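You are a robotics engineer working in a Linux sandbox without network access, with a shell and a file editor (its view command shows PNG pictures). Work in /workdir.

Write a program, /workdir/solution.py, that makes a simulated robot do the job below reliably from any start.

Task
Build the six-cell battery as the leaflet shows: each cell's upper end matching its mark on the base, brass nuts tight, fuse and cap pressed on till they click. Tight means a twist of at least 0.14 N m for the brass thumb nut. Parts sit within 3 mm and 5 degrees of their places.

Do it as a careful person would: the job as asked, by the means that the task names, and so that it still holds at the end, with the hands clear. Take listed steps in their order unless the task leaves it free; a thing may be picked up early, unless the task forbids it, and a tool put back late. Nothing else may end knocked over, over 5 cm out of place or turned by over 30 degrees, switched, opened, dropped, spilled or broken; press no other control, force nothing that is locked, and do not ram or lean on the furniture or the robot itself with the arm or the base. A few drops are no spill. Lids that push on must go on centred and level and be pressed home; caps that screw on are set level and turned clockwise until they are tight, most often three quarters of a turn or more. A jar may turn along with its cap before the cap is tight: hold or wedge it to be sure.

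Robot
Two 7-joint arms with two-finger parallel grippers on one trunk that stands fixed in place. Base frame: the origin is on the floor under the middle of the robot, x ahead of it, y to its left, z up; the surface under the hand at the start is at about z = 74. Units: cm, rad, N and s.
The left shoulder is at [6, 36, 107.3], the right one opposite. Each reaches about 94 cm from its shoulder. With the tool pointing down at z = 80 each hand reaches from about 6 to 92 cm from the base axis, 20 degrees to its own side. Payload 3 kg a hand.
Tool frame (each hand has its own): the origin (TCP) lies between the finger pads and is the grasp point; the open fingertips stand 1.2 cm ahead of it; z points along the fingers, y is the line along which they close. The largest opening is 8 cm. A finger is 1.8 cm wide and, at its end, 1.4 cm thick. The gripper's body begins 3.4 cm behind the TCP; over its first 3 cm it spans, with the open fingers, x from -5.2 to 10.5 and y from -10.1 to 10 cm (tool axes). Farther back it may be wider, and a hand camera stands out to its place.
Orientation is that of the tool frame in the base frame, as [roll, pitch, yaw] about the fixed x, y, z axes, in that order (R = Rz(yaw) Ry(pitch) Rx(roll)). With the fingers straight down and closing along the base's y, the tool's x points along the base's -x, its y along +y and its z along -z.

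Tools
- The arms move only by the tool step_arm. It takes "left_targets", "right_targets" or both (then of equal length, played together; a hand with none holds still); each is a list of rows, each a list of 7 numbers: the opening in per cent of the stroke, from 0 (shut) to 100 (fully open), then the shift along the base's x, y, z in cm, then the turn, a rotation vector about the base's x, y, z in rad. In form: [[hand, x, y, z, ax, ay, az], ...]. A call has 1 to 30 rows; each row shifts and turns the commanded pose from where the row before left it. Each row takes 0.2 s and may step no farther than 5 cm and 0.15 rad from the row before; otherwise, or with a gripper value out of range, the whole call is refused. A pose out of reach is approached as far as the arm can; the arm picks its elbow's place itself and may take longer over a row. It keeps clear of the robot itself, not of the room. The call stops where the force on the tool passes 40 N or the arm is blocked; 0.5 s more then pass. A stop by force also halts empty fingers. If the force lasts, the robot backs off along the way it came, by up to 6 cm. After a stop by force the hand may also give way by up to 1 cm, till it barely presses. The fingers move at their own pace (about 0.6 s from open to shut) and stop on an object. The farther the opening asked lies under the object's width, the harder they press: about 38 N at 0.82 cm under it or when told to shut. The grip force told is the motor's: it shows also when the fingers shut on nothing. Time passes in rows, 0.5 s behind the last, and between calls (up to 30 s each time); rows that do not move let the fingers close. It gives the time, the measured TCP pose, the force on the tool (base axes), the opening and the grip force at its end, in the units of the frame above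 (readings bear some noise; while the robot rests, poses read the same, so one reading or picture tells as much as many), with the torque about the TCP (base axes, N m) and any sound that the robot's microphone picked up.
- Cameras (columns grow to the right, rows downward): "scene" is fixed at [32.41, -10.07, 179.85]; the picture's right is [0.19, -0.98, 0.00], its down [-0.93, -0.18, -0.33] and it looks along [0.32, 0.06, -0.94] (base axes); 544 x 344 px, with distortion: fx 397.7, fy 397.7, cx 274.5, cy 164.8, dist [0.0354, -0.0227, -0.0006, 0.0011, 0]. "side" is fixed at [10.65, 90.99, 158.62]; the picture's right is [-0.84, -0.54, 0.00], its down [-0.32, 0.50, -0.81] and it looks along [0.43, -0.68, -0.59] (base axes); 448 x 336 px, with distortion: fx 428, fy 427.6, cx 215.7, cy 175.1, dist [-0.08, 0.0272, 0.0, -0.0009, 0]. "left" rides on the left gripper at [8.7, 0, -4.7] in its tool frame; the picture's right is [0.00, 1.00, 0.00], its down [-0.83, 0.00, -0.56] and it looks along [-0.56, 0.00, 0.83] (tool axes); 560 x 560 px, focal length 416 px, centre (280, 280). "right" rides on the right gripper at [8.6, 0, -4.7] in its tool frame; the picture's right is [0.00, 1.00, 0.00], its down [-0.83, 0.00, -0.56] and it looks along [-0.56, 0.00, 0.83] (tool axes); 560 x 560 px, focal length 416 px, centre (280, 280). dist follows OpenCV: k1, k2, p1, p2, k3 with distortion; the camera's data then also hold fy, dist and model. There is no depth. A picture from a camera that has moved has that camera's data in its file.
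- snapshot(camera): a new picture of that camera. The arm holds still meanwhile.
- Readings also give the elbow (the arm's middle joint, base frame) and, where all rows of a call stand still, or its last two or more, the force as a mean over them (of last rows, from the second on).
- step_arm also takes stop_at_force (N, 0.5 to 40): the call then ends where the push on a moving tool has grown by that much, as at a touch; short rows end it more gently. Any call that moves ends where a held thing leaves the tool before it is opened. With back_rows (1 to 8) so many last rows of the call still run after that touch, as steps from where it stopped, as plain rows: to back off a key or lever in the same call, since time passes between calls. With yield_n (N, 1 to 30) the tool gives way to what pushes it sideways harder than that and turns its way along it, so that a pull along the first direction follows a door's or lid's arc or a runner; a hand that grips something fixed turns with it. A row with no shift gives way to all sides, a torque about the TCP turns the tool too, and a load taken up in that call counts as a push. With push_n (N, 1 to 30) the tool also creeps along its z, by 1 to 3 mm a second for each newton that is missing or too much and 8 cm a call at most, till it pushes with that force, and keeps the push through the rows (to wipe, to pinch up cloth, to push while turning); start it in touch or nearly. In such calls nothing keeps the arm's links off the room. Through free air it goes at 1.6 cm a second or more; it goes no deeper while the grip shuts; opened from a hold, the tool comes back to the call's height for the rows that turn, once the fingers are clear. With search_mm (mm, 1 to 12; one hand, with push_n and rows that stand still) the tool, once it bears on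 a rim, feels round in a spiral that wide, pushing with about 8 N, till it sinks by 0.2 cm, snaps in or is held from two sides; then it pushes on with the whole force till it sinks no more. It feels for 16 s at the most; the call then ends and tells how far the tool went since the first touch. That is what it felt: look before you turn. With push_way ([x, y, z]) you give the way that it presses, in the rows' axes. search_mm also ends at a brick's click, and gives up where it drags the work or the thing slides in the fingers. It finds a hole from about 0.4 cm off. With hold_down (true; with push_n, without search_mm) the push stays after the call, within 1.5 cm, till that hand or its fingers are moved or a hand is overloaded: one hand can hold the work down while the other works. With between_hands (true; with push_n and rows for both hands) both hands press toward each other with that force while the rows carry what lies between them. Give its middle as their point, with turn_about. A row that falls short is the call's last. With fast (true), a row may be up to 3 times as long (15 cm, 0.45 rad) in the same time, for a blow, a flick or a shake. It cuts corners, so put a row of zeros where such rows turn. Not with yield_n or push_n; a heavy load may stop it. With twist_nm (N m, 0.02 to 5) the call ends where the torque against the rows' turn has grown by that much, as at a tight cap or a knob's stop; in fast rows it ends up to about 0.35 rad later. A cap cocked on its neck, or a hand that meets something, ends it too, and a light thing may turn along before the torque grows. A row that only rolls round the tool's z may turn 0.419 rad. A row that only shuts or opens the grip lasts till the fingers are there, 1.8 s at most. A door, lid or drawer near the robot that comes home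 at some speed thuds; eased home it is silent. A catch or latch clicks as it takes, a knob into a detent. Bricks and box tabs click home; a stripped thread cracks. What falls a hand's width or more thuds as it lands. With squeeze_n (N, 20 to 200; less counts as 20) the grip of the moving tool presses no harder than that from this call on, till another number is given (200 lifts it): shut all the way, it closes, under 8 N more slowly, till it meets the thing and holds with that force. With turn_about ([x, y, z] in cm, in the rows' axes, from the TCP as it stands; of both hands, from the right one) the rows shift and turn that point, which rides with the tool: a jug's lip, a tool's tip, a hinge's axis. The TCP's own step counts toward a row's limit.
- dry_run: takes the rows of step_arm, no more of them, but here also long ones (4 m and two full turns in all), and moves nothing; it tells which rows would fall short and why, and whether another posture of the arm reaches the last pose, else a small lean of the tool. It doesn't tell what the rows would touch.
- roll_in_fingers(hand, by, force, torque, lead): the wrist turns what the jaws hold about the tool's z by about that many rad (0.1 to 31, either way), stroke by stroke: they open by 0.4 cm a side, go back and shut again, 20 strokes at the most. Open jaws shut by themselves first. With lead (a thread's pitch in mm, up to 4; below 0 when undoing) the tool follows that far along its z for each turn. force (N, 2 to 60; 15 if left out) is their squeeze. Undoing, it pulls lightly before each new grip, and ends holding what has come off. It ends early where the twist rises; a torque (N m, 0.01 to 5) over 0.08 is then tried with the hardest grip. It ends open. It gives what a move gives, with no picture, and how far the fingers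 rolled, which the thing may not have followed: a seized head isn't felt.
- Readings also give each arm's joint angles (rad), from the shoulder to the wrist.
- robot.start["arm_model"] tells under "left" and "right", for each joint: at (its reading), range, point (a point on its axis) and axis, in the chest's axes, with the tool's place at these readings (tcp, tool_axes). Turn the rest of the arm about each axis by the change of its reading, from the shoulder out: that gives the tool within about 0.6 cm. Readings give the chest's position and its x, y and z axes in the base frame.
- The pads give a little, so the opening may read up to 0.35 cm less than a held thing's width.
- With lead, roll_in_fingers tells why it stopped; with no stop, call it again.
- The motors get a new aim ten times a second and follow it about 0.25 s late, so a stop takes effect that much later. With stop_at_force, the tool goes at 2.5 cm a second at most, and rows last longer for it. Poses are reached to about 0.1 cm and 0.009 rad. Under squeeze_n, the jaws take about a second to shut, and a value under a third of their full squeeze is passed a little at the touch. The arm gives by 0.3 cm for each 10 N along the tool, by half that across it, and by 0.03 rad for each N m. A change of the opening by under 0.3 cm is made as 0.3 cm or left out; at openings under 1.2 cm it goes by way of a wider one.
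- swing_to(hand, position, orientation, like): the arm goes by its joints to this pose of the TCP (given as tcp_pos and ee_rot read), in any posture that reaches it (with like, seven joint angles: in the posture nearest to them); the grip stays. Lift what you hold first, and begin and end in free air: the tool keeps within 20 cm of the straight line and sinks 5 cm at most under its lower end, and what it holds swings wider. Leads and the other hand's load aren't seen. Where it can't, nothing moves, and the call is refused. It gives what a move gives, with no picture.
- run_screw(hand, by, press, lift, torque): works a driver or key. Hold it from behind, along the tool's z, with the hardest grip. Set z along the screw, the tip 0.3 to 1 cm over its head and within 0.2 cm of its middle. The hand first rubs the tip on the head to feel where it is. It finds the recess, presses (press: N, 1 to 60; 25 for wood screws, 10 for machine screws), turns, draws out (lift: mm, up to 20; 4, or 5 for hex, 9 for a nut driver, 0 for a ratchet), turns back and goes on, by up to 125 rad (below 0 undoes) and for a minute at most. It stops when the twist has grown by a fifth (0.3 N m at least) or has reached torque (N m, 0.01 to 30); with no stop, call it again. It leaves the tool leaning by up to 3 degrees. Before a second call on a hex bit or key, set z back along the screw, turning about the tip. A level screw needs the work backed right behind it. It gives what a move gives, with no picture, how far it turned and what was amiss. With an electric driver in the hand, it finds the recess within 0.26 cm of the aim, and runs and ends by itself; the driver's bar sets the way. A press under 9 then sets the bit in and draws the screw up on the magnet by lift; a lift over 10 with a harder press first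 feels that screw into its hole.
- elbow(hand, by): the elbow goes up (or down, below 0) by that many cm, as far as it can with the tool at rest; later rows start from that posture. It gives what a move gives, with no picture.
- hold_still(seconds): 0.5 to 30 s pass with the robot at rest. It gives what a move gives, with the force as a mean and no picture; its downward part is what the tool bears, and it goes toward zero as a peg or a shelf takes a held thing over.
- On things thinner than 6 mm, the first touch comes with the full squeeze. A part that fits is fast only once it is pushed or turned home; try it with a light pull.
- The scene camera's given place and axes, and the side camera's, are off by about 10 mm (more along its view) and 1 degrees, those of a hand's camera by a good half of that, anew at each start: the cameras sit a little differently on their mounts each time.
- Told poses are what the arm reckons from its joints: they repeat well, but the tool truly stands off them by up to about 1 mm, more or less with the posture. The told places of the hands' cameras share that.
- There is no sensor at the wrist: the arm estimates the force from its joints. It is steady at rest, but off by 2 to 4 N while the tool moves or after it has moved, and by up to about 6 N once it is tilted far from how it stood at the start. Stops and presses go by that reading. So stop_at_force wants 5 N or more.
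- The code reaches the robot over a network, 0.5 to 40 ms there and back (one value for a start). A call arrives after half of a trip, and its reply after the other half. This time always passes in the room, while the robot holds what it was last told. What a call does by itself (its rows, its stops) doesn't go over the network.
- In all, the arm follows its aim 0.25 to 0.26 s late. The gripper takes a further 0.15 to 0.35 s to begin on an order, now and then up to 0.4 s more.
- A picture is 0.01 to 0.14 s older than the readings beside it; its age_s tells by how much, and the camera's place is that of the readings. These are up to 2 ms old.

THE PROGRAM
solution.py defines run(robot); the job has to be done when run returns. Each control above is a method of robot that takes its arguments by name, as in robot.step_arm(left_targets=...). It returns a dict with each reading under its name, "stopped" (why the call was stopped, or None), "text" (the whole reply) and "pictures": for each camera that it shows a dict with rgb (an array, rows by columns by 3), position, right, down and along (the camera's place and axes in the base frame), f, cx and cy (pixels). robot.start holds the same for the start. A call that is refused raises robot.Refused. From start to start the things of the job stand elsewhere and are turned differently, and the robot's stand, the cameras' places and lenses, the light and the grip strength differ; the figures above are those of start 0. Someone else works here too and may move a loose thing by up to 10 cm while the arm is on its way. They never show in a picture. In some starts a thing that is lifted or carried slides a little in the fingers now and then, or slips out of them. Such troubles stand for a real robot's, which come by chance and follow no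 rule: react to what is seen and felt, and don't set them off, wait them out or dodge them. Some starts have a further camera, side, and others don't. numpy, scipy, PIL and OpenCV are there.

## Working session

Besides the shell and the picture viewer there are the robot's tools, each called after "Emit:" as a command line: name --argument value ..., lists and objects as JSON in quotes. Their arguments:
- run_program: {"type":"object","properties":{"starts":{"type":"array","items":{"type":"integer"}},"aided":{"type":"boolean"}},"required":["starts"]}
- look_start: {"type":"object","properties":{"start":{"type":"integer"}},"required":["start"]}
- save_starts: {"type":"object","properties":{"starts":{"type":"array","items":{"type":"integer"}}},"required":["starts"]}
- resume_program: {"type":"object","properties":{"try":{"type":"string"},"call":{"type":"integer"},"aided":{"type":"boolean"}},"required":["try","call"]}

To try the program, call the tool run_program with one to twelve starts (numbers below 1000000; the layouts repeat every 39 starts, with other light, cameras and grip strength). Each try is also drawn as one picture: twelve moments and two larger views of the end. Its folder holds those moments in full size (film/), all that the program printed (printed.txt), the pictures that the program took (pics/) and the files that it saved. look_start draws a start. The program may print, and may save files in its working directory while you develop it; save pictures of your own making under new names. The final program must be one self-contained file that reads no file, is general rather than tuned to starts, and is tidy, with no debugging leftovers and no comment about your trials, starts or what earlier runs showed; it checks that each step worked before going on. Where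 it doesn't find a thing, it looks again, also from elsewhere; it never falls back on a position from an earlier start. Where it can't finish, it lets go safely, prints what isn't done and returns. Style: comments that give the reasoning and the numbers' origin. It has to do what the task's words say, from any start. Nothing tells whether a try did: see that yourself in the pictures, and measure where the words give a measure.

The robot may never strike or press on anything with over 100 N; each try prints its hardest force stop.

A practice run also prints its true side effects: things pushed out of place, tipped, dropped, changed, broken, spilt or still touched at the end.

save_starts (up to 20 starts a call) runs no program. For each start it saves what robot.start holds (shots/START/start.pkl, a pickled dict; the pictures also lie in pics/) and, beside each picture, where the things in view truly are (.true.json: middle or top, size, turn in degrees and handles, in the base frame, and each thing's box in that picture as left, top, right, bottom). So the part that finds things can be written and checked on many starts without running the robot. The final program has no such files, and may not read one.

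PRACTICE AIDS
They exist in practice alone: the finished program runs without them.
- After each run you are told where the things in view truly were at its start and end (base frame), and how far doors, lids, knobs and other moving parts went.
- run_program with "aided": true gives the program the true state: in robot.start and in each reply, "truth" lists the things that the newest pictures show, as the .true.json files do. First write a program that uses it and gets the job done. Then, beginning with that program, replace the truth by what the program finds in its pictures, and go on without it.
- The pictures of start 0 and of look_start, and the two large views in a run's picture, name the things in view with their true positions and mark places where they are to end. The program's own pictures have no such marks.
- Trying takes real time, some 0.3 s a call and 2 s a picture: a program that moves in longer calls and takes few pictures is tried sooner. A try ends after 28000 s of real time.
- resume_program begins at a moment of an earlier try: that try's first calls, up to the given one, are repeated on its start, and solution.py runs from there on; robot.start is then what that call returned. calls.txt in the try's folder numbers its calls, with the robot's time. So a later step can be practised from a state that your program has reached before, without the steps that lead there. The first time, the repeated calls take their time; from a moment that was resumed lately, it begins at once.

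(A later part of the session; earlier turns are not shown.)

```bash
cd /workdir && cat src/g_plan.py
```

```text
# ---------------------------------------------------------------------------
# Planning: how to take a part, and how to hold the tool where it goes
# ---------------------------------------------------------------------------

# Ways to hold each kind: the point between the pads, the tool's yaw, the width there, the
# least height of the fingertips over the part's underside, and a cost.
def strip_holds(width, thickness):
    # Held 4 cm toward the camera, a strip has its near post under the camera's strut,
    # where the hand is highest, so it can be guided far down the posts.
    return [((x * np.cos(yaw), 0, thickness / 2), yaw + np.pi, width, thickness / 2 - 0.2, 0.1 * abs(x - 4))
            for x in (4, 3, 5.5, 7, 8.2, 1.5, 0, -2, -4, -6.5, -8.2) for yaw in (0, np.pi)]


ALL_ROUND = np.arange(24) * 15 * DEG
HOLDS = {
    BASE: [((x, 0, 8.5), yaw, 0.5, 7.8, 0) for x in (-POST_X, POST_X) for yaw in (np.pi / 2, -np.pi / 2)],
    LINK: strip_holds(2.8, 0.6), BLACK: strip_holds(2.8, 1.2), GREY: strip_holds(2.8, 1.2),
    COVER: strip_holds(3.2, 1.0),
    # The board is too thin for its edges; it is held by its fuse block, or else by its socket.
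    # By their ends, these can be taken even if the board has rolled over far.
    BOARD: [((x, 0, 1.0), k * np.pi / 2, widths[k % 2], 0.5, cost + (0.3 * (x * (1 - k) > 0), 2)[k % 2])
            for x, widths, cost in ((FUSE_X, (1.4, 3.6), 0), (SOCKET_X, (0.84, 1.6), 1.5)) for k in range(4)],
    # Held this high, a cell stands in its hole before the hand comes down to the posts.
    **{kind: [((0, 0, 6.1), yaw, 2.1, 5.2, 0) for yaw in ALL_ROUND] for kind in CELLS},
    NUT: [((0, 0, 0.75), yaw, 1.95, 0.18, 0) for yaw in ALL_ROUND],
    CAP: [((0, 0, 1.0), k * np.pi / 2, (1.35, 2.15)[k % 2], 0.5, (0.3, 0)[k % 2]) for k in range(4)],
    FUSE: [*[((0, -0.35, 0.45), yaw, 2.85, 0.13, 0) for yaw in (np.pi / 2, -np.pi / 2)],
           *[((0, 0, 0.45), yaw, 3.2, 0.13, 0.5) for yaw in (0, np.pi)]],
}
# Leans about the line of closing. Over the table the camera comes down at 25 degrees one way,
# the box on the hand's back at 45 the other way.
PITCHES = np.array([0, 8, -8, 15, -15, 23, -23, 31, -31, 39, -39, 48, -48]) * DEG
# Turns (about the tool's x and z) off a square grip; the jaws bring the part round as they shut.
SKEWS = np.array([(0, 0), (9, 0), (-9, 0), (17, 0), (-17, 0), (26, 0), (-26, 0), (0, 22), (0, -22),
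                  (12, 22), (12, -22), (-12, 22), (-12, -22)]) * DEG


def toppled_holds(kind, lie):
    """Holds for a toppled part, in its rest frame: across it, best at its top end, or from top to bottom.

    The latter may be off its middle, for what has rolled up against something.
    A strip is held toward one end, which leaves the other end for the other hand."""
    if kind.long:
        holds = []
        for x in (-6.5, SOCKET_X) if kind is BOARD else (-6.5, -4, 4, 6.5):
            section = apply(lie, kind.surface[np.abs(kind.surface[:, 0] - x) < 0.7])
            middle, (_, width, height) = (section.min(0) + section.max(0)) / 2, np.ptp(section, axis=0)
            floor = max(middle[2] - 0.6, min(middle[2] - 0.2, 0.4))
            holds += [(middle, yaw, width, floor, 0.1 * abs(x)) for yaw in (0, np.pi) if width > 0.5]
        return holds
    length, width, height = np.ptp(apply(lie, kind.corners), axis=0)
    floor = max(height / 2 - 0.8, 0.1)
    places = ((2.5, 0), (0, 1), (-2.5, 1.2)) if kind in CELLS else ((0, 0),)
    return [*[((x, 0, height / 2), yaw, width, floor, cost) for x, cost in places for yaw in (0, np.pi)],
            *[((0, y, height / 2), yaw, length, floor, (kind in CELLS) + 2 * abs(y))
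              for y in (0, 0.4 * width, -0.4 * width) for yaw in (np.pi / 2, -np.pi / 2)]]


class Grasp:
    """One way to take a part: the tool's pose, and the part's pose in the shut jaws."""

    def __init__(self, part, hold, pitch, skew):
        point, yaw, self.width, floor, cost = hold
        self.part, self.square = part, not skew.any()
        lie = part.kind.lie(part.pose)
        # The lower corner of a fingertip, 0.9 from its middle, just keeps its height.
        ahead = TIP - (point[2] - floor - 0.9 * abs(np.sin(pitch))) / np.cos(pitch)
        centred = inverse(lie) @ pose(point, tool_axes(yaw, lean_toward(yaw, pitch)))
        self.opening = min(self.width + 1.2 + 1.5 * abs(skew[1]), STROKE)
        tool = part.pose @ centred @ pose(axes=turn((skew[0], 0, skew[1]))) @ pose((0, 0, -ahead))
        # A finger that dips beside the part has to stay over what the part rests on.
        rests_on = max(apply(part.pose, part.kind.corners)[:, 2].min(), TABLE - 0.1) + 0.05
        lowest = apply(tool, finger_points(self.opening))[:, 2].min()
        shallow = max(rests_on - lowest, 0) / max(-tool[2, 2], 0.3)
        self.tool = tool @ pose((0, 0, -shallow))
        self.held = inverse(centred @ pose((0, 0, -ahead - shallow)))
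        self.bite, self.tips = point[2] * 2 - floor - shallow, apply(self.tool, [(0, y, TIP) for y in (-2, 2)])
        self.cost = cost + 2 * lean_of(tool) + 4 * np.abs(skew).sum() + 2 * shallow
        if toppled(lie) and not part.kind.long:
            # What counts more is the tool's lean after a quarter turn toward upright; 75 degrees is too much.
            self.cost += 6 * min(lean_of(centred) - tilt_of(lie) + np.pi / 2, 75 * DEG) - 1.5 * lean_of(tool) - 5


def grasps(part, skewed):
    """Square grasps, or skewed ones, that leave the pads at least 3 mm of the part."""
    kind = BASE if part.kind in BUILT else part.kind
    if kind in (BASE, *CELLS) and skewed:
        return []
    skews = SKEWS[1:None if kind in (CAP, FUSE) else 7] if skewed else SKEWS[:1]
    holds = toppled_holds(kind, kind.lie(part.pose)) if toppled(part.pose) else HOLDS[kind]
    found = [Grasp(part, hold, pitch, skew) for hold in holds for skew in skews
             for pitch in PITCHES[:1 if kind is BASE else None]]
    return [grasp for grasp in found if grasp.bite > 0.3]


def crowding(relief, tool, opening):
    """A cost for how near the hand comes to things; None if it would touch a known one."""
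    hand, fingers = apply(tool, HAND), apply(tool, finger_points(opening))
    if headroom(relief.narrow, hand) < 0.3 or headroom(relief.narrow, fingers) < -0.15:
        return None
    room = headroom(relief.wide, hand)
    return (0.5 * np.clip(1.2 - room, 0, 1) + 4 * (room < 0.3) + 0.3 * (headroom(relief.wide, fingers) < -0.15)
            + 1.5 * np.clip(0.5 - headroom(relief.clutter, hand), 0, 2.5)
            + 1.5 * np.clip(-0.2 - headroom(relief.clutter, fingers), 0, 1.5))


def strain(arm, tool):
    """A cost for how near a pose is to the ends of the arm's reach and of its wrist's turn."""
    cramped = max(33 - distance(tool[:2, 3], arm.shoulder[:2]), 0)
    return 0.1 * (max(4 - arm.reach_left(tool), 0) + cramped) + 0.15 * (arm.wrist_turn(tool) / np.pi * 2) ** 2


class Step:
    """A part's place on the battery; heights are its underside's, over the base's underside.

    It meets the battery at mouth, is on its way in once it is bite lower, and ends at seat.
    force is what that may take."""

    def __init__(self, kind, x, mouth, bite, seat, force):
        self.kind, self.x, self.mouth, self.bite, self.seat, self.force = kind, x, mouth, bite, seat, force
        self.upright = FUSE_UP if kind is FUSE else np.eye(4)
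        shape = [Prism('purple', 2.85, 0.84, 0, 1.95, 0.05)] if kind is FUSE else kind.shape
        self.shape = [prism.moved(x, seat) for prism in shape]

    def place(self, battery, z, spin=0.0):
        """The part's pose at a height. It stays level: a fitted lean is mostly the fit's error."""
        return level(apply(battery, (self.x, 0, z)), yaw_of(battery) + spin) @ self.upright

    def feet(self, where):
        """The points of the part's underside that have to be right: its holes, or its middle."""
        return apply(where @ inverse(self.upright), np.outer((-1, 1), EX) * (POST_X if self.kind.long else 0.3))

    def spins(self, arm, battery, held):
        """The turns about the upright at which the part may go on."""
        if self.kind in (BOARD, COVER):
            return [0.0]
        tool = self.place(battery, self.mouth) @ inverse(held)
        if self.kind is NUT:
            # As far anticlockwise as the wrist goes, ready for the first stroke.
            return [150 * DEG - arm.wrist_turn(tool)]
        # The fingers that hold a cell have to stand across the row.
        spin = yaw_of(battery) + np.pi / 2 - np.arctan2(tool[1, 1], tool[0, 1]) if self.kind in CELLS else 0.0
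        return [spin, spin + np.pi]


# The leaflet's order. The base's marks read + - + - + - along x, and the board's socket and
# the cover's small window go to the + end. Seats follow from the parts' thicknesses.
MARKS = (PLUS, MINUS) * 3
STEPS = [Step(LINK, 0, POST_TOP, 0.6, 1.0, 7), Step(BLACK, 0, POST_TOP, 0.6, 1.6, 7),
         *[Step(kind, x, 2.8, 0.6, 1.6, 12) for kind, x in zip(MARKS, CELL_X)],
         Step(GREY, 0, POST_TOP, 0.6, 7.6, 8), Step(BOARD, 0, POST_TOP, 0.6, 8.8, 7),
         Step(COVER, 0, POST_TOP, 0.6, 9.0, 7),
         *[Step(NUT, x, POST_TOP, 0.15, NUT_SEAT, 12) for x in (POST_X, -POST_X)],
         Step(FUSE, FUSE_X, 11.7, 0.6, 10.5, 14), Step(CAP, SOCKET_X, 10.8, 0.2, 10.1, 10)]
# The battery after so many steps.
BUILT = [BASE]
for next_step in STEPS:
    # From above, it is the cover that gives the battery away, once that is on.
    BUILT.append(Kind('base', BUILT[-1].shape + next_step.shape, 1, floor=0.25,
                      sign=len(BUILT[-1].shape) if next_step.kind is COVER else BUILT[-1].sign))


def puts(arm, held, step, battery, relief):
    """(cost, spin, height of release) for all clear ways to put a held part on, cheapest first."""
    found = []
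    for spin in step.spins(arm, battery, held):
        tool = step.place(battery, step.seat, spin) @ inverse(held)
        # A nut is turned by the wrist, so it needs upright fingers; a fuse lay flat, so it can't have them.
        if abs(tool[2, 1]) > 0.12 or lean_of(tool) > {NUT: 4, FUSE: 72}.get(step.kind, 25) * DEG:
            continue
        # Only with the camera on top are the fuse's blades and its slots both seen edge on.
        if step.kind is FUSE and tool[2, 0] < 0:
            continue
        # The two lowest strips may be let go early: the posts guide them the rest of the way.
        early = max(0.3 - headroom(relief.wide, apply(tool, HAND)), 0)
        ends = [tool, step.place(battery, step.mouth + 2, spin) @ inverse(held)]
        if early > (5 if step.kind in (LINK, BLACK) else 0):
            continue
        # The cap's catch begins 2.5 mm over its seat; a click from there would lock it that high.
        early += 0.25 * (step.kind is CAP)
        if all(map(arm.might_reach, ends)) and arm.wrist_clear(relief, tool):
            lean = 0 if step.kind is FUSE else lean_of(tool)
            found.append((0.4 * early + lean + strain(arm, tool), spin, step.seat + early))
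    return sorted(found)


def restings(kind, held, opening):
    """(lie, tool pose in the rest frame) for the ways to set a held part down, most upright first.

    The tool leans about its line of closing as far as the table lets it. What is then less than
    30 degrees short of a side falls onto that side; a tall cell has to stand straight."""
    found = {}
    for pitch in np.arange(-70, 71) * DEG:
        tool = pose(axes=tool_axes(0, lean_toward(0, pitch)))
        low = apply(tool, np.vstack([apply(held, kind.corners), finger_points(opening)]))[:, 2].min()
        tool = shifted(tool, -low * EZ)
        flat = kind.flat(tool @ held, 0)
        askew, rank = tilt_of(kind.rest_frame(tool @ held)), round(tilt_of(flat) / np.pi * 2)
        if apply(tool, HAND)[:, 2].min() > 0.4 and askew < (6 if kind in CELLS else 30) * DEG:
            option = askew + 0.01 * abs(pitch), kind.lie(flat), inverse(kind.rest_frame(flat)) @ tool
            found[rank] = min(found.get(rank, option), option, key=lambda option: option[0])
    return [found[rank][1:] for rank in sorted(found) if rank < 2 or kind.long]


def meeting(giver):
    """(giver's tool pose, the other hand's grasp) for passing a strip on so that it is held from its top.

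    The hands meet high over the table's middle, with the strip pointing away from the robot."""
    kind, taker, options = giver.load.kind, giver.other, []
    for yaw, roll in itertools.product((0, np.pi), np.arange(8) * np.pi / 4):
        part = Part(kind, level((48, 0, 100), yaw) @ pose(axes=turn(roll * EX)) @ pose(-kind.middle))
        giving = part.pose @ inverse(giver.held)
        own = cKDTree(apply(giving, np.vstack([HAND, finger_points(giver.width + 1.3)])))
        for hold in HOLDS[kind]:
            grasp = Grasp(Part(kind, pose(90 * EZ)), hold, 0, np.zeros(2))
            grasp.part, grasp.tool = part, part.pose @ inverse(grasp.held)
            hands = (giver, giving), (taker, grasp.tool)
            # Each hand points toward the other one's side, and stays 1.5 cm from it.
            if (all(arm.sign * tool[1, 2] < -0.3 and arm.might_reach(tool) for arm, tool in hands)
                    and own.query(apply(grasp.tool, np.vstack([HAND, finger_points(grasp.width + 2)])))[0].min() > 1.5):
                near = max(8 - distance(giving[:3, 3], grasp.tool[:3, 3]), 0)
                options.append((hold[-1] + near + sum(lean_of(tool) ** 2 + 0.2 * tool[0, 0] for _, tool in hands),
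                                giving, grasp))
    return next((option[1:] for option in sorted(options, key=lambda option: option[0])[:6]
                 if giver.reaches(option[1]) and taker.reaches(option[2].tool)), None)


class Bench:
    """What is known to lie where, and the choices that follow from it."""

    # Setting a part down and taking it again is worth about this much in the costs above.
    DETOUR = 2.0

    def __init__(self, arms):
        self.arms, self.room, self.battery, self.loose = arms, None, None, []
        # The fingertips' places in grasps that came to nothing, and finds that a close look disproved.
        self.blocked, self.decoys = [], []
        self.setbacks = 0

    def setback(self, grasp, why):
        """Note a grasp that came to nothing, so that another is preferred next time. Gives the trouble."""
        self.blocked += list(grasp.tips)
        self.setbacks += 1
        return Trouble(why)

    def relief(self, without=None):
        return Relief(self.room, [part for part in (self.battery, *self.loose) if part is not without])

    def hiding(self, part):
        return hiding([other for other in (self.battery, *self.loose) if other is not part], part.middle)

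    def picks(self, part, relief, skewed):
        """(cost, arm, grasp) for all clear ways to take a part, cheapest first."""
        found = []
        for grasp in grasps(part, skewed):
            able = [arm for arm in self.arms if arm.might_reach(grasp.tool)]
            # The last 3 cm go along the fingers, so that stretch is checked at both ends.
            if able and crowding(relief, grasp.tool @ pose((0, 0, -3)), grasp.opening) is not None:
                cost = crowding(relief, grasp.tool, grasp.opening)
                if cost is not None:
                    cost += sum(np.exp(-np.linalg.norm(grasp.tips - place, axis=1).min() / 2) for place in self.blocked)
                    sight = np.linspace(part.middle + EZ, apply(grasp.tool, CAMERA[:3, 3] - 5 * EZ), 20)
                    cost += 1.5 * (headroom(relief.narrow, sight) < 0)
                    found += [(grasp.cost + cost + strain(arm, grasp.tool), arm, grasp) for arm in able]
        return sorted(found, key=lambda pick: pick[0])

    def any_pick(self, part, relief):
        """The cheapest way to take a part that the robot's dry run allows, or None."""
        found = self.picks(part, relief, False)
        if not found or found[0][0] > 1.5:
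            found = sorted(found + self.picks(part, relief, True), key=lambda pick: pick[0])
        return next((pick for pick in found[:12] if pick[1].reaches(pick[2].tool)), None)

    def direct_pick(self, part, step, without, tries=8):
        """The same, among the ways that let the part go straight on to its place."""
        relief, ways = self.relief(without), []
        for cost, arm, grasp in self.picks(part, relief, False):
            for more, spin, height in puts(arm, grasp.held, step, self.battery.pose, relief):
                goal = step.place(self.battery.pose, height, spin) @ inverse(grasp.held)
                ways.append((cost + more, arm, grasp, goal))
        return next((way[:3] for way in sorted(ways, key=lambda way: way[0])[:tries]
                     if way[1].reaches(way[2].tool, shifted(way[3], 5 * EZ), way[3])), None)

    def next_pick(self, step, parts):
        """The best way to take one of the parts, or else to take something that is in its way."""
        options = [self.direct_pick(part, step, part) for part in parts if step]
        options = [option for option in options if option]
        if min([option[0] for option in options], default=9) > self.DETOUR:
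            others = filter(None, [self.any_pick(part, self.relief(part)) for part in parts])
            options += [(cost + self.DETOUR, arm, grasp) for cost, arm, grasp in others]
        if min([option[0] for option in options], default=9) > 2 * self.DETOUR:
            options += [option for part in parts for option in self.clearing_picks(part)]
        return min(options, key=lambda option: option[0], default=None)

    def clearing_picks(self, part):
        """Ways to take a neighbour that keeps the hand from a part."""
        near = {other: Relief(self.room, [other]) for other in self.loose
                if other is not part and other.gap(part.middle) < 18}
        fixed = Relief(self.room, [self.battery] * (part is not self.battery))
        ways = []
        for cost, _, grasp in [*self.picks(part, fixed, False)[:60], *self.picks(part, fixed, True)[:60]]:
            blockers = [other for other, relief in near.items() if crowding(relief, grasp.tool, grasp.opening) is None]
            if blockers:
                ways.append((cost + 1.5 * self.DETOUR * len(blockers), blockers))
        tried = []
        for cost, blockers in sorted(ways, key=lambda way: way[0]):
            for other in blockers:
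                if other not in tried:
                    tried.append(other)
                    pick = self.any_pick(other, self.relief(other))
                    if pick:
                        return [(cost + pick[0], *pick[1:])]
        return []

    def best_drag(self, part):
        """(cost, arm, tool pose, shift) for drawing a part to where it can be taken, or None.

        The shut fingertips bear on its top, so the hand may stand at any turn, and needs no room beside it.
        They lean a little, as their edges grip better than their flat ends."""
        if part.kind in CELLS and not toppled(part.pose):
            return None
        relief, points = self.relief(part), part.points
        touches = []
        for x, yaw, pitch in itertools.product((0, 5, -5)[:3 if part.kind.long else 1], ALL_ROUND, PITCHES[1:]):
            place = apply(part.pose, part.kind.middle + x * EX)
            place[2] = points[np.linalg.norm(points[:, :2] - place[:2], axis=1) < 1.2, 2].max()
            axes = tool_axes(yaw, lean_toward(yaw, pitch))
            tool = pose(place - axes @ (0.9 * np.sign(pitch), 0, TIP), axes)
            cost = crowding(relief, tool, 0)
            if cost is not None:
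                touches += [(cost + abs(pitch) + 0.1 * abs(x) + strain(arm, tool), arm, tool)
                            for arm in self.arms if arm.might_reach(tool)]
        touches.sort(key=lambda touch: touch[0])
        ways = []
        for bearing, length in itertools.product(ALL_ROUND[::2], (3, 6, 10)):
            shift = length * np.array([np.cos(bearing), np.sin(bearing), 0])
            # Its first centimetre aside, the way has to be no higher than what the part lies on.
            swept = (points[::8] * (1, 1, 0) + np.linspace(shift / length, shift, length)[:, None]).reshape(-1, 3)
            swept[:, 2] = points[:, 2].min() + 0.3
            if headroom(relief.narrow, swept) > 0:
                in_the_way = np.mean(relief.clutter[map_cells(swept)] > swept[:, 2] - TABLE)
                ways.append((0.1 * length + 10 * in_the_way, shift))
        best = np.inf,
        for cost, shift in sorted(ways, key=lambda way: way[0]):
            pick = cost < best[0] - 1 and self.picks(Part(part.kind, shifted(part.pose, shift)), relief, False)
            for more, arm, tool in touches[:40] if pick else ():
                end = shifted(tool, shift)
                if cost + pick[0][0] + more < best[0] and crowding(relief, end, 0) is not None and arm.reaches(tool, end):
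                    best = cost + pick[0][0] + more, arm, tool, shift
        return best if best[0] < np.inf else None

    def best_put(self, arm, step):
        """(spin, height of release) for the part in the hand, or None if it can't go on as it is held."""
        for _, spin, height in puts(arm, arm.held, step, self.battery.pose, self.relief(arm.load)):
            goal = step.place(self.battery.pose, height, spin) @ inverse(arm.held)
            if arm.reaches(shifted(goal, 5 * EZ), goal):
                return spin, height
        return None

    def best_spot(self, arm, part, lie, resting, opening, first_cost, judge, cramped=False):
        """(cost, tool pose) for setting a part down on the bare table, or None.

        first_cost rates a spot quickly; judge, which is slow, rates the part lying there.
        cramped leaves less room round the part, and goes beyond the middle that both hands reach well."""
        relief = self.relief(part)
        taken = cv2.dilate(((relief.narrow > 0) | ~self.room.bare).astype(np.uint8), disc(0.6 if cramped else 1.5))
        footprint = apply(lie, part.kind.surface[::len(part.kind.surface) // 150])
        options = []
        xs, ys = ((36, 78), (-40, 37)) if cramped else ((40, 74), (-30, 27))
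        for x, y in itertools.product(np.arange(*xs, 2.0), np.arange(*ys, 2.0)):
            here = []
            for yaw in yaw_of(part.pose) + np.arange(12) * 30 * DEG:
                spot = level((x, y, TABLE), yaw)
                tool = spot @ resting
                if not taken[map_cells(apply(spot, footprint))].any() and arm.might_reach(tool):
                    cost = crowding(relief, tool, opening)
                    if cost is not None and arm.wrist_clear(relief, tool):
                        lying = Part(part.kind, spot @ lie)
                        here.append((cost + strain(arm, tool) + first_cost(lying), tool, lying))
            options += sorted(here, key=lambda option: option[0])[:None if part.kind.alike or toppled(lie) else 1]
        best = np.inf, None
        for cost, tool, lying in sorted(options, key=lambda option: option[0])[:60]:
            # Good enough is good enough: each judgement takes a few dry runs.
            if cost + 1.0 > best[0]:
                break
            cost += judge(lying)
            if cost < best[0] and arm.reaches(shifted(tool, 8 * EZ), tool):
                best = cost, tool
        return None if best[1] is None else best

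    def staging_spot(self, arm, step):
        """Where to set the part in the hand down: ready for this step, or else out of the way."""
        part = arm.load
        others = [cKDTree(other.points[::20, :2]) for other in (self.battery, *self.loose) if other is not part]
        finished = Relief(self.room, [Part(BUILT[-1], self.battery.pose), *[p for p in self.loose if p is not part]])
        wanted = step and part.kind is step.kind

        def first_cost(lying):
            # The hand is 20 cm wide, so parts within half of that hinder each other, tall ones most.
            gaps = np.array([tree.query(lying.middle[:2])[0] for tree in others])
            tall = part.kind in CELLS and not wanted
            # The place that it has just been taken from was no good.
            again = distance(lying.middle, part.middle) < 4
            return (again + 0.02 * distance(lying.middle[:2], (56, 0)) + 0.15 * max(11 - gaps[0], 0)
                    + (0.2 if tall else 0.02) * np.maximum(12 - gaps, 0).sum())

        def judge(lying):
            ready = wanted and not toppled(lying.pose)
            pick = self.direct_pick(lying, step, part, 2) if ready else self.any_pick(lying, finished)
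            return pick[0] if pick else 20

        opening = min(arm.width + 1.2, STROKE)
        return next(filter(None, (self.best_spot(arm, part, *way, opening, first_cost, judge, cramped)
                                  for way in restings(part.kind, arm.held, opening) for cramped in (False, True))), None)

    def awkwardness(self, base):
        """A quick cost for building where a base stands: too far, too near, or hemming parts in."""
        posts = apply(base.pose, [(x, 0, 0) for x in (-POST_X, POST_X)])
        far = max(distance(post[:2], arm.shoulder[:2]) for post in posts for arm in self.arms)
        ring = (posts[:, None] + 13 * np.array([EX, -EX, EY, -EY])).reshape(-1, 3)
        gaps = [np.linalg.norm(np.maximum(np.abs(apply(inverse(base.pose), part.middle)[:2]) - (9, 0), 0))
                for part in self.loose]
        # Upright fingers reach 80 cm from a shoulder; 4 are kept in hand.
        return (0.6 * max(far - 76, 0) + 0.5 * max(38 - posts[:, 0].min(), 0)
                + 0.5 * max(self.room.leaflets[map_cells(ring)].max() - 6, 0)
                + 0.3 * np.maximum(8 - np.array(gaps), 0).sum())

    def dead_ends(self, base):
        """A slow cost for what could not be done at all with the base standing there."""
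        relief, fuse = Relief(self.room, [Part(BUILT[-1], base.pose)]), STEPS[-2]
        held = Grasp(Part(FUSE, pose(TABLE * EZ)), HOLDS[FUSE][0], 23 * DEG, np.zeros(2)).held
        fuse_fits = any(arm.reaches(fuse.place(base.pose, height, spin) @ inverse(held)) for arm in self.arms
                        for _, spin, height in puts(arm, held, fuse, base.pose, relief))
        relief = Relief(self.room, [base])
        stuck = [part for part in self.loose if base.gap(part.middle) < 12
                 and not any(self.picks(part, relief, skewed) for skewed in (False, True))]
        return 10 * (len(stuck) + (not fuse_fits))

    def better_site(self):
        """(arm, grasp, tool pose) for moving the base to a handier place, or None if it may stay."""
        base = self.battery
        staying = self.awkwardness(base) + self.dead_ends(base)
        if staying < 1.5 * self.DETOUR:
            return None

        def first_cost(other):
            move = difference(base.pose, other.pose)
            return self.awkwardness(other) + 0.06 * np.linalg.norm(move[:2]) + 0.5 * abs(move[5])

        options = []
        for cost, arm, grasp in self.picks(base, self.relief(base), False)[:3]:
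            spot = arm.reaches(grasp.tool) and self.best_spot(
                arm, base, np.eye(4), inverse(grasp.held), grasp.opening, first_cost, self.dead_ends)
            if spot and cost + spot[0] + 0.5 * self.DETOUR < staying:
                options.append((cost + spot[0], arm, grasp, spot[1]))
        return min(options, key=lambda option: option[0])[1:] if options else None

    def hemmed_in(self):
        """The loose parts that would be a good deal harder to take once the battery is built."""
        def cost(part, battery):
            return min([pick[0] for pick in self.picks(part, Relief(self.room, [battery]), False)], default=9)

        built = Part(BUILT[-1], self.battery.pose)
        return [part for part in self.loose if part.kind not in (LINK, BLACK) and self.battery.gap(part.middle) < 12
                and cost(part, built) > cost(part, self.battery) + (0.3 if part.kind is NUT else 1.2)]
```

```bash
cd /workdir && cat src/h_job.py
```

```text
# ---------------------------------------------------------------------------
# Handling: looking, taking, setting down
# ---------------------------------------------------------------------------

# The left camera's places (x, y) and the tool's lean for looking the bench over; the right
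# ones are mirrored. From 42 cm up, they show every place from several sides.
SURVEY = [(x, y, pitch) for k, (x, pitch) in enumerate([(36, 14), (38, -30), (46, -18), (62, -18)])
          for y in (32, 18, 4)[::(-1) ** k]]
# Each further survey looks from a little elsewhere: a shift, and a turn.
ELSEWHERE = [((0, 0, 0), 0), ((4, 6, -4), -20), ((-2, -5, -6), 15), ((6, 10, 2), 30)]


def camera_at(place, yaw, pitch):
    axes = tool_axes(yaw, lean_toward(yaw, pitch))
    return pose(place - axes @ CAMERA[:3, 3], axes)


def rough_base(views):
    """The base's pose, give or take a half turn, from views whose cameras are not yet calibrated.

    The cover and the leaflet's pictures are of its colour, so its shape is fitted, to one view at a time."""
    found = []
    for guess, _ in proposals(BASE, views, 3):
        fits = [confirm(BASE, [view], at_height(guess, TABLE), [1, 1, 1, 0.01, 0.01, 0.1], (1.5, 1, 0.5, 0.25, 0.1))
                for view in best_views(BASE, views, guess)]
        if fits:
            where = max(fits, key=lambda fit: fit[1])[0]
            found.append((level((*where[:2, 3], TABLE), yaw_of(where)), np.mean([score for _, score in fits])))
    log('ROUGH', [(w[:2, 3], round(s, 2)) for w, s in found])  #DBG
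    if not found:
        raise Trouble('the base was not found')
    return max(found, key=lambda fit: fit[1])[0]


def marks_agree(views, base):
    """Whether the marks on the base read as the leaflet has them: red for plus, black for minus."""
    area = block_points((-0.75, 0.75), (MARK_Y - 0.3, MARK_Y + 0.3), (1, 1), 0.15)
    for x, kind in zip(CELL_X, MARKS):
        points = apply(base, area + (x, 0, 0))
        colours = np.hstack([view.colours(view.project(points)[None])[:, view.sees(points)] for view in views])
        if not colours.size or (likeness(colours, 'red').sum() > likeness(colours, 'black').sum()) != (kind is PLUS):
            return False
    return True


class Handling:
    def __init__(self, robot):
        self.rig = Rig(robot)
        self.arms = [Arm(self.rig, side) for side in ('left', 'right')]
        self.arms[1].other, self.arms[0].other = self.arms
        self.bench = Bench(self.arms)
        self.surveys, self.done = 0, 0

    def go(self, arm, target):
        """Up, across and down to the target, or to the lowest place over it that is 1.5 cm clear."""
        arm.other.park()
        relief = self.bench.relief(arm.load)
        heights = np.maximum(relief.wide, relief.clutter)
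        points = np.vstack([HAND, finger_points(arm.opening)])
        if arm.load:
            points = np.vstack([points, apply(arm.held, arm.load.kind.surface[::10])])

        def lack(tool):
            return max(1.5 - headroom(heights, apply(tool, points)), 0)

        target = shifted(target, lack(target) * EZ)
        if distance(arm.aim[:2, 3], target[:2, 3]) > 15 and arm.load is not self.bench.battery:
            # On a long way, keep over a standing cell's height: one may have been moved.
            heights = np.maximum(heights, 7.6)
        for top in np.arange(min(arm.aim[2, 3], target[2, 3]), 112, 1.0):
            up, over = (at_height(end, max(end[2, 3], top)) for end in (arm.aim, target))
            if not any(lack(tool) > 0.05 for tool in [up, *arm.path(up, over, 1.5)]):
                break
        # A row's pause at each corner keeps the arm from cutting it.
        corners = [corner for corner, end in ((up, arm.aim), (over, target)) if corner[2, 3] > end[2, 3] + 0.01] * 2
        arm.move(*sorted(corners, key=lambda corner: corner is over), target)

    def views_from(self, arm, tool, spread):
        """Two views, from spread cm to both sides of a tool pose, the nearer one first."""
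        places = [tool @ pose((0, y, 0)) for y in (-spread, spread)]
        views = []
        for place in sorted(places, key=lambda place: distance(place[:3, 3], arm.aim[:3, 3])):
            # At the end of its reach the arm looks from a little nearer.
            inward = unit((arm.shoulder - place[:3, 3]) * (1, 1, 0))
            self.go(arm, shifted(place, inward * max(1.5 - arm.reach_left(place), 0)))
            views.append(arm.look())
        return views

    def calibrate(self, arm, views, base):
        """Learn the error of a camera's mount from views all round the base."""
        camera = arm.camera

        def fitted(guess, views):
            camera.mount = np.eye(4)
            # The mount's shift and its turn nearly make up for each other, so the fit settles slowly.
            where, share = fit(BASE.shape, views, guess, [1, 1, 0.002, 0.003, 0.003, 0.1],
                               (1.5, 1, *(0.5, 0.25, 0.1, 0.05) * 3), with_mount=True)
            return where, share * painted_share(BASE, views, where)

        middle = base[:3, 3] + 3 * EZ
        # Turning the wrist shows the mount's error across the tool, leaning it the error along it.
        stands = [(0, 26), (-24, 30), (14, 34), (-12, 24), (-30, 26), (0, 36), (-34, 34)]
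        close = []
        for k, wrist in enumerate((-145, -100, -50, 0, 50, 100, 145)[::arm.sign]):
            for pitch, span in stands[k % 3:] + stands[:k % 3]:
                tool = camera_at(middle, arm.bearing(middle) + (wrist - 45 * arm.sign) * DEG, pitch * DEG)
                tool = shifted(tool, -span * (tool @ CAMERA)[:3, 2])
                hand = apply(tool, np.vstack([HAND, TIP * EZ]))
                # The room isn't mapped yet, so the hand stays high and well short of the leaflets.
                if arm.might_reach(tool) and hand[:, 2].min() > 89 and np.all(hand[:, 0] < 58 + hand[:, 2] / 4):
                    arm.move(tool)
                    close.append(arm.look())
                    break
        arm.park()
        views = close + best_views(BASE, [view for view in views if view.camera is camera], base)
        guess = max((base, base @ level((0, 0, 0), np.pi)), key=lambda guess: fitted(guess, views)[1])
        where, score = fitted(guess, views)
        worst = min(painted_share(BASE, [view], where) for view in close)
        log('CAL', arm.side, len(close), round(score, 2), round(worst, 2), difference(np.eye(4), camera.mount), difference(CAMERA, camera.seat)[:3], marks_agree(views, where))  #DBG
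        if score < BASE.floor or worst < 0.4 or not marks_agree(views, where):
            raise Trouble('the base did not look the same from all sides')
        camera.calibrated = True

    def find_battery(self, views):
        """Find the base with all that is on it so far, and tell its ends apart."""
        before = self.bench.battery
        # The next part may be on already.
        for kind in BUILT[self.done:self.done + 2]:
            found = search(kind, views, 1, [], [before.pose] if before else [])
            if found:
                break
        else:
            raise Trouble('the base was not found')
        # Once parts hide its marks, it is taken to point the way it did.
        ends = [level((*found[0].middle[:2], TABLE), yaw_of(found[0].pose) + flip) for flip in (0, np.pi)]
        ends = [end for end in ends if (end[:3, 0] @ before.pose[:3, 0] > 0 if self.done else marks_agree(views, end))]
        if not ends:
            raise Trouble('the marks on the base could not be read')
        self.bench.battery = Part(BUILT[self.done], ends[0])
        self.bench.battery.score = found[0].score  #DBG

    def missing(self, kind):
        """How many parts of a kind are neither on the battery, nor in a hand, nor seen on the bench."""
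        parts = [*self.bench.loose, *[arm.load for arm in self.arms if arm.load]]
        return sum(step.kind is kind for step in STEPS[self.done:]) - sum(part.kind is kind for part in parts)

    def overview(self):
        """Views of the whole bench from both hands; they end parked."""
        shift, yaw = ELSEWHERE[self.surveys % len(ELSEWHERE)]
        self.surveys += 1
        views = []
        for arm in self.arms[::-1]:
            arm.park()
        for arm in self.arms:
            own = []
            if not arm.load and arm.opening < STROKE:
                arm.grip(STROKE)
            for x, y, pitch in SURVEY:
                arm.swing(camera_at(np.add((x, y, 116), shift) * (1, arm.sign, 1), arm.sign * yaw * DEG, pitch * DEG))
                own.append(arm.look())
            arm.park()
            if not arm.camera.calibrated:
                arm.camera.white = table_colour([view.rgb for view in own])
            views += own
        log('SURVEYED')  #DBG
        return views

    def find_parts(self, views, known, last_seen):
        """Add the missing parts that these views show to the loose ones."""
        bench = self.bench

        def find(kind, **how):
            decoys = [part for part in bench.decoys if part.kind is kind]
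            bench.loose += search(kind, views, self.missing(kind), known + bench.loose + decoys, **how)

        for kind in KIT:
            find(kind, last_seen=[part.pose for part in last_seen if part.kind is kind])
        # What is still missing may lie in warm light, have toppled, or been taken for a decoy by mistake.
        find(GREY, paint='neutral')
        for kind in KIT:
            for lie in kind.lies()[1:None if kind.long else 2]:
                find(kind, lie=lie)
        bench.decoys = [part for part in bench.decoys if not self.missing(part.kind)]

    def survey(self, placed=()):
        """Find the battery and all loose parts afresh. placed are parts that may be on the battery, as steps."""
        views, bench = self.overview(), self.bench
        for arm in self.arms:
            if not arm.camera.calibrated:
                self.calibrate(arm, views, rough_base(views))
        self.find_battery(views)
        known = [bench.battery, *[Part(step.kind, step.place(bench.battery.pose, step.seat)) for step in placed]]
        last_seen, bench.loose = bench.loose, []
        self.find_parts(views, known, last_seen)
        # A hand might run into a part that isn't known, so any that is missing is worth a second look at once.
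        if sum(map(self.missing, KIT)) > len(placed):
            self.find_parts(self.overview(), known, last_seen)
        bench.room = Room(views, known + bench.loose, bench.room)
        report(self)  #DBG

    def inspect(self, arm, grasp):
        """Measure a part from close by."""
        part, kind, hidden_by = grasp.part, grasp.part.kind, self.bench.hiding(grasp.part)
        arm.opening = max(grasp.opening, 6)
        views = self.views_from(arm, grasp.tool @ pose((0, 0, -9)), 4)
        where, score = match(kind, views, part.pose, 0.6, hidden_by)
        if kind in SMALL and score > PRESENT:
            where = likeliest_lie(kind, views, where, hidden_by)
        # Upside down, the grey holder differs only in its holes' size, and still scores fairly well.
        if kind is GREY or kind.long and kind in KIT and (score < 0.55 or toppled(where)):
            where = likeliest_lie(kind, views, where, hidden_by, (where, score))
        if kind in TOP_MARKS and abs(where[2, 2]) > 0.7:
            where = right_way_up(kind, views, where, hidden_by)
        score = confirm(kind, views, where, [0.01] * 6, (0.07,), hidden_by)[1]
        log('INSPECT', kind.name, round(score, 2), where[:3, 3], round(tilt_of(where) / DEG), difference(part.pose, where))  #DBG
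        if score < 1.25 * kind.floor:
            self.bench.loose.remove(part)
            self.bench.decoys.append(part)
            raise Trouble(f'the {kind.name} is not where it seemed to be')
        # The camera looks at a slant, so an error in height is one in place too; a shelf's height is exact.
        frame = kind.rest_frame(where)
        shelf = shelf_under(views, frame, [*hidden_by, *Part(kind, where).solids()])
        part.square = tilt_of(frame) < 7 * DEG and frame[2, 3] < shelf + 0.4
        if kind in SMALL and part.square:
            where = kind.flat(where, shelf)
            where = fit(kind.shape, views, where, [0.3, 0.3, 1e-3, 1e-4, 1e-4, 0.05 if kind.alike else 1e-3],
                        (0.3, 0.15, 0.07), hidden_by, kind.rest_frame(where))[0]
        part.pose, part.inspected = kind.over_table(where), True

    def take(self, arm, grasp):
        part = grasp.part
        before = grasp.tool @ pose((0, 0, -3))
        arm.opening = grasp.opening
        self.go(arm, before)
        if not arm.move(before, stop_at_force=8):
            raise self.bench.setback(grasp, f'the hand did not get to the {part.kind.name}')
        # One more look, from so near that little can change before the fingers shut.
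        view, hidden_by = arm.look(), self.bench.hiding(part)
        where, score = confirm(part.kind, [view], part.pose, [0.2, 0.2, 0.003, 0.001, 0.001, 0.01],
                               (0.2, 0.1, 0.05), hidden_by, level(part.middle, 0))
        if view.sees(part.points, hidden_by).mean() < 0.3:
            where, score = part.pose, 1.0
        log('TAKE', arm.side, part.kind.name, round(score, 2), 'cost', round(grasp.cost, 1), 'lean', round(lean_of(grasp.tool) / DEG), grasp.square, difference(part.pose, where))  #DBG
        if score < PRESENT:
            raise self.bench.setback(grasp, f'the {part.kind.name} is no longer where it was')
        tool = shifted(grasp.tool, apply(where, part.kind.middle) - part.middle)
        # If a finger lands on something, it may still fit in beside the part with 2 mm to spare.
        for opening in (grasp.opening, grasp.opening - 0.8):
            if opening < arm.opening:
                arm.grip(opening)
            if arm.move(tool, pace=0.3, stop_at_force=7):
                break
            if distance(arm.pose[:3, 3], tool[:3, 3]) < min(0.35, grasp.bite / 2):
                arm.move(arm.aim @ pose((0, 0, -0.1)))
                break
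            arm.move(tool @ pose((0, 0, -3)))
        else:
            raise self.bench.setback(grasp, f'the fingers met something beside the {part.kind.name}')
        as_it_lay = inverse(arm.pose) @ where
        width = arm.grip(0, squeeze_n=200)
        log('GRIP', width, grasp.width)  #DBG
        # Held by two edges, a part reads wider; the pads give by up to 0.35.
        if not max(grasp.width - 0.5, 0.25) < width < grasp.width + 0.8:
            arm.grip(grasp.opening)
            arm.move(before)
            raise self.bench.setback(grasp, f'the fingers did not get hold of the {part.kind.name}')
        # The jaws centre the part between them; along them it stays where it was.
        off = apply(as_it_lay, part.kind.middle) - apply(grasp.held, part.kind.middle)
        arm.load, arm.held = part, shifted(grasp.held, off * (1, 0, 1) * grasp.square)
        part.square &= grasp.square
        self.bench.setbacks = 0
        if part is not self.bench.battery:
            self.bench.loose.remove(part)
            # Slowly, until a cell is out of its rack.
            arm.move(shifted(arm.aim, 3.5 * EZ), pace=1.2)
            self.measure_load(arm, as_it_lay)

    def measure_load(self, arm, *other_guesses):
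        """See how the part sits in the fingers. Gives the view, with the part hiding what is behind it."""
        view, kind = arm.look(past_load=False), arm.load.kind
        pads = view.tool @ pose((0, 0, 0.6))
        # A cell or the fuse may be partly in its hole.
        hidden_by = self.bench.battery.solids(-0.06) if kind in (*CELLS, FUSE) else ()

        def fitted(held, spread, frame=pads, reaches=(0.3, 0.15, 0.07, 0.04)):
            where, merit = confirm(kind, [view], view.tool @ held, spread, reaches, hidden_by, frame)
            return inverse(view.tool) @ where, merit

        held, score = arm.held, 0.0
        if kind in SMALL and arm.load.square:
            # One view tells a small part's distance and lean poorly. They are known better from
            # how it was taken, so at first it is only thought to have slid down.
            up = (view.tool @ arm.held)[:3, 2]
            across = unit(np.cross(pads[:3, 1], up))
            frame = pose(pads[:3, 3], np.column_stack([across, np.cross(up, across), up]))
            spread = [0.03 if kind is FUSE else 0.002, 0.05, 0.2, 0.001, 0.001, 0.02 if kind.alike else 0.001]
            # Narrow searches from several starts, as the battery behind it is full of edges.
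            held, score = max((fitted(arm.held @ pose(-slide * EZ), spread, frame, (0.15, 0.07, 0.04))
                               for slide in (0, -0.15, 0.15, 0.3, 0.5)), key=lambda fit: fit[1])
            score *= 1.5
        # Between flat pads a part can slide along them and swing about the line of closing.
        slid = [pose((x, 0, 0.6 + z), turn(swing * EY)) @ pose((0, 0, -0.6)) @ arm.held
                for swing in (0, 0.12, -0.12, 0.3, -0.3, 0.6, -0.6) for x, z in ((0, 0), (0, 0.5), (0.5, 0), (-0.5, 0))]
        k = -1  #DBG
        for k, guess in enumerate([slid[0], *other_guesses, *slid[1:]]):
            if score > PLAIN:
                break
            askew = 0.1 if 0 < k <= len(other_guesses) else 0.01
            found, merit = fitted(guess, [0.3, 0.1, 0.3, askew, 0.1, askew])
            # A small box looks much the same after a swing, so a swing has to earn its place.
            merit *= 1 - 0.6 * min(np.linalg.norm(difference(arm.held, found)[3:]), 0.6) * (k > len(other_guesses))
            if merit > score:
                held, score, arm.load.square = found, merit, False
        change = inverse(arm.held @ pose(kind.middle)) @ held @ pose(kind.middle)  #DBG
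        log('HELD', kind.name, round(score, 2), k, difference(np.eye(4), change))  #DBG
        if score < PRESENT:
            raise Trouble(f'the {kind.name} could not be made out in the fingers')
        arm.held = held
        view.solids += Part(kind, view.tool @ held).solids()
        return view

    def hand_over(self, giver, giving, grasp):
        """Pass the part to the other hand, and bring that one upright."""
        taker, part = giver.other, giver.load
        giver.move(at_height(giver.aim, max(giver.aim[2, 3], 100)), giving)
        # The part may have slid on the way.
        self.measure_load(giver)
        tool = giver.pose @ giver.held @ inverse(grasp.held)
        before = tool @ pose((0, 0, -9))
        taker.opening = grasp.width + 2
        taker.move(before)
        if taker.move(tool, pace=0.6, stop_at_force=7) and abs(taker.grip(0, squeeze_n=200) - grasp.width) < 0.5:
            taker.load, taker.held, giver.load = part, grasp.held, None
        # Whichever hand is empty now makes way.
        empty, full = (giver, taker) if taker.load else (taker, giver)
        empty.grip(min(empty.width + 1.3, STROKE))
        empty.move(empty.aim @ pose((0, 0, -9)), pace=1.5)
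        empty.move(empty.home)
        empty.swing(empty.home)
        full.move(pose(full.aim[:3, 3], tool_axes(yaw_and_lean(full.aim[:3, :3])[0])))
        self.measure_load(full)
        log('HANDED', full.side, full is taker)  #DBG

    def drag(self, arm, tool, shift):
        """Bear on a part with the shut fingertips, and draw it over the table."""
        arm.opening = 0
        self.go(arm, shifted(tool, EZ))
        arm.move(shifted(tool, -0.3 * EZ), pace=0.3, stop_at_force=6)
        arm.move(shifted(arm.aim, shift), pace=0.5, push_n=7, push_way=[0, 0, -1])
        arm.move(shifted(arm.aim, 3 * EZ), pace=1.5)

    def let_go(self, arm):
        if arm.load:
            arm.load = None
            arm.grip(arm.width + 1.3)
        arm.move(shifted(arm.aim, 3 * EZ), pace=1.5)

    def set_down(self, arm, tool):
        part = arm.load
        self.go(arm, tool)
        if part is not self.bench.battery:
            # It may have slid on the way. Then the tool stops that much higher; a swing needs a new plan.
            before = arm.held
            self.measure_load(arm)
            if part.kind in CELLS and np.linalg.norm(difference(before, arm.held)[3:]) > 5 * DEG:
                return
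            low = [apply(tool @ held, part.kind.corners)[:, 2].min() for held in (before, arm.held)]
            tool = shifted(tool, max(low[0] - low[1], 0) * EZ)
        arm.move(shifted(tool, 0.05 * EZ), pace=0.5, stop_at_force=6)
        part.pose = part.kind.flat(arm.pose @ arm.held, TABLE)
        part.inspected = False
        log('DOWN', part.kind.name, part.pose[:3, 3], round(yaw_of(part.pose) / DEG))  #DBG
        if part is not self.bench.battery:
            self.bench.loose.append(part)
        self.let_go(arm)
```

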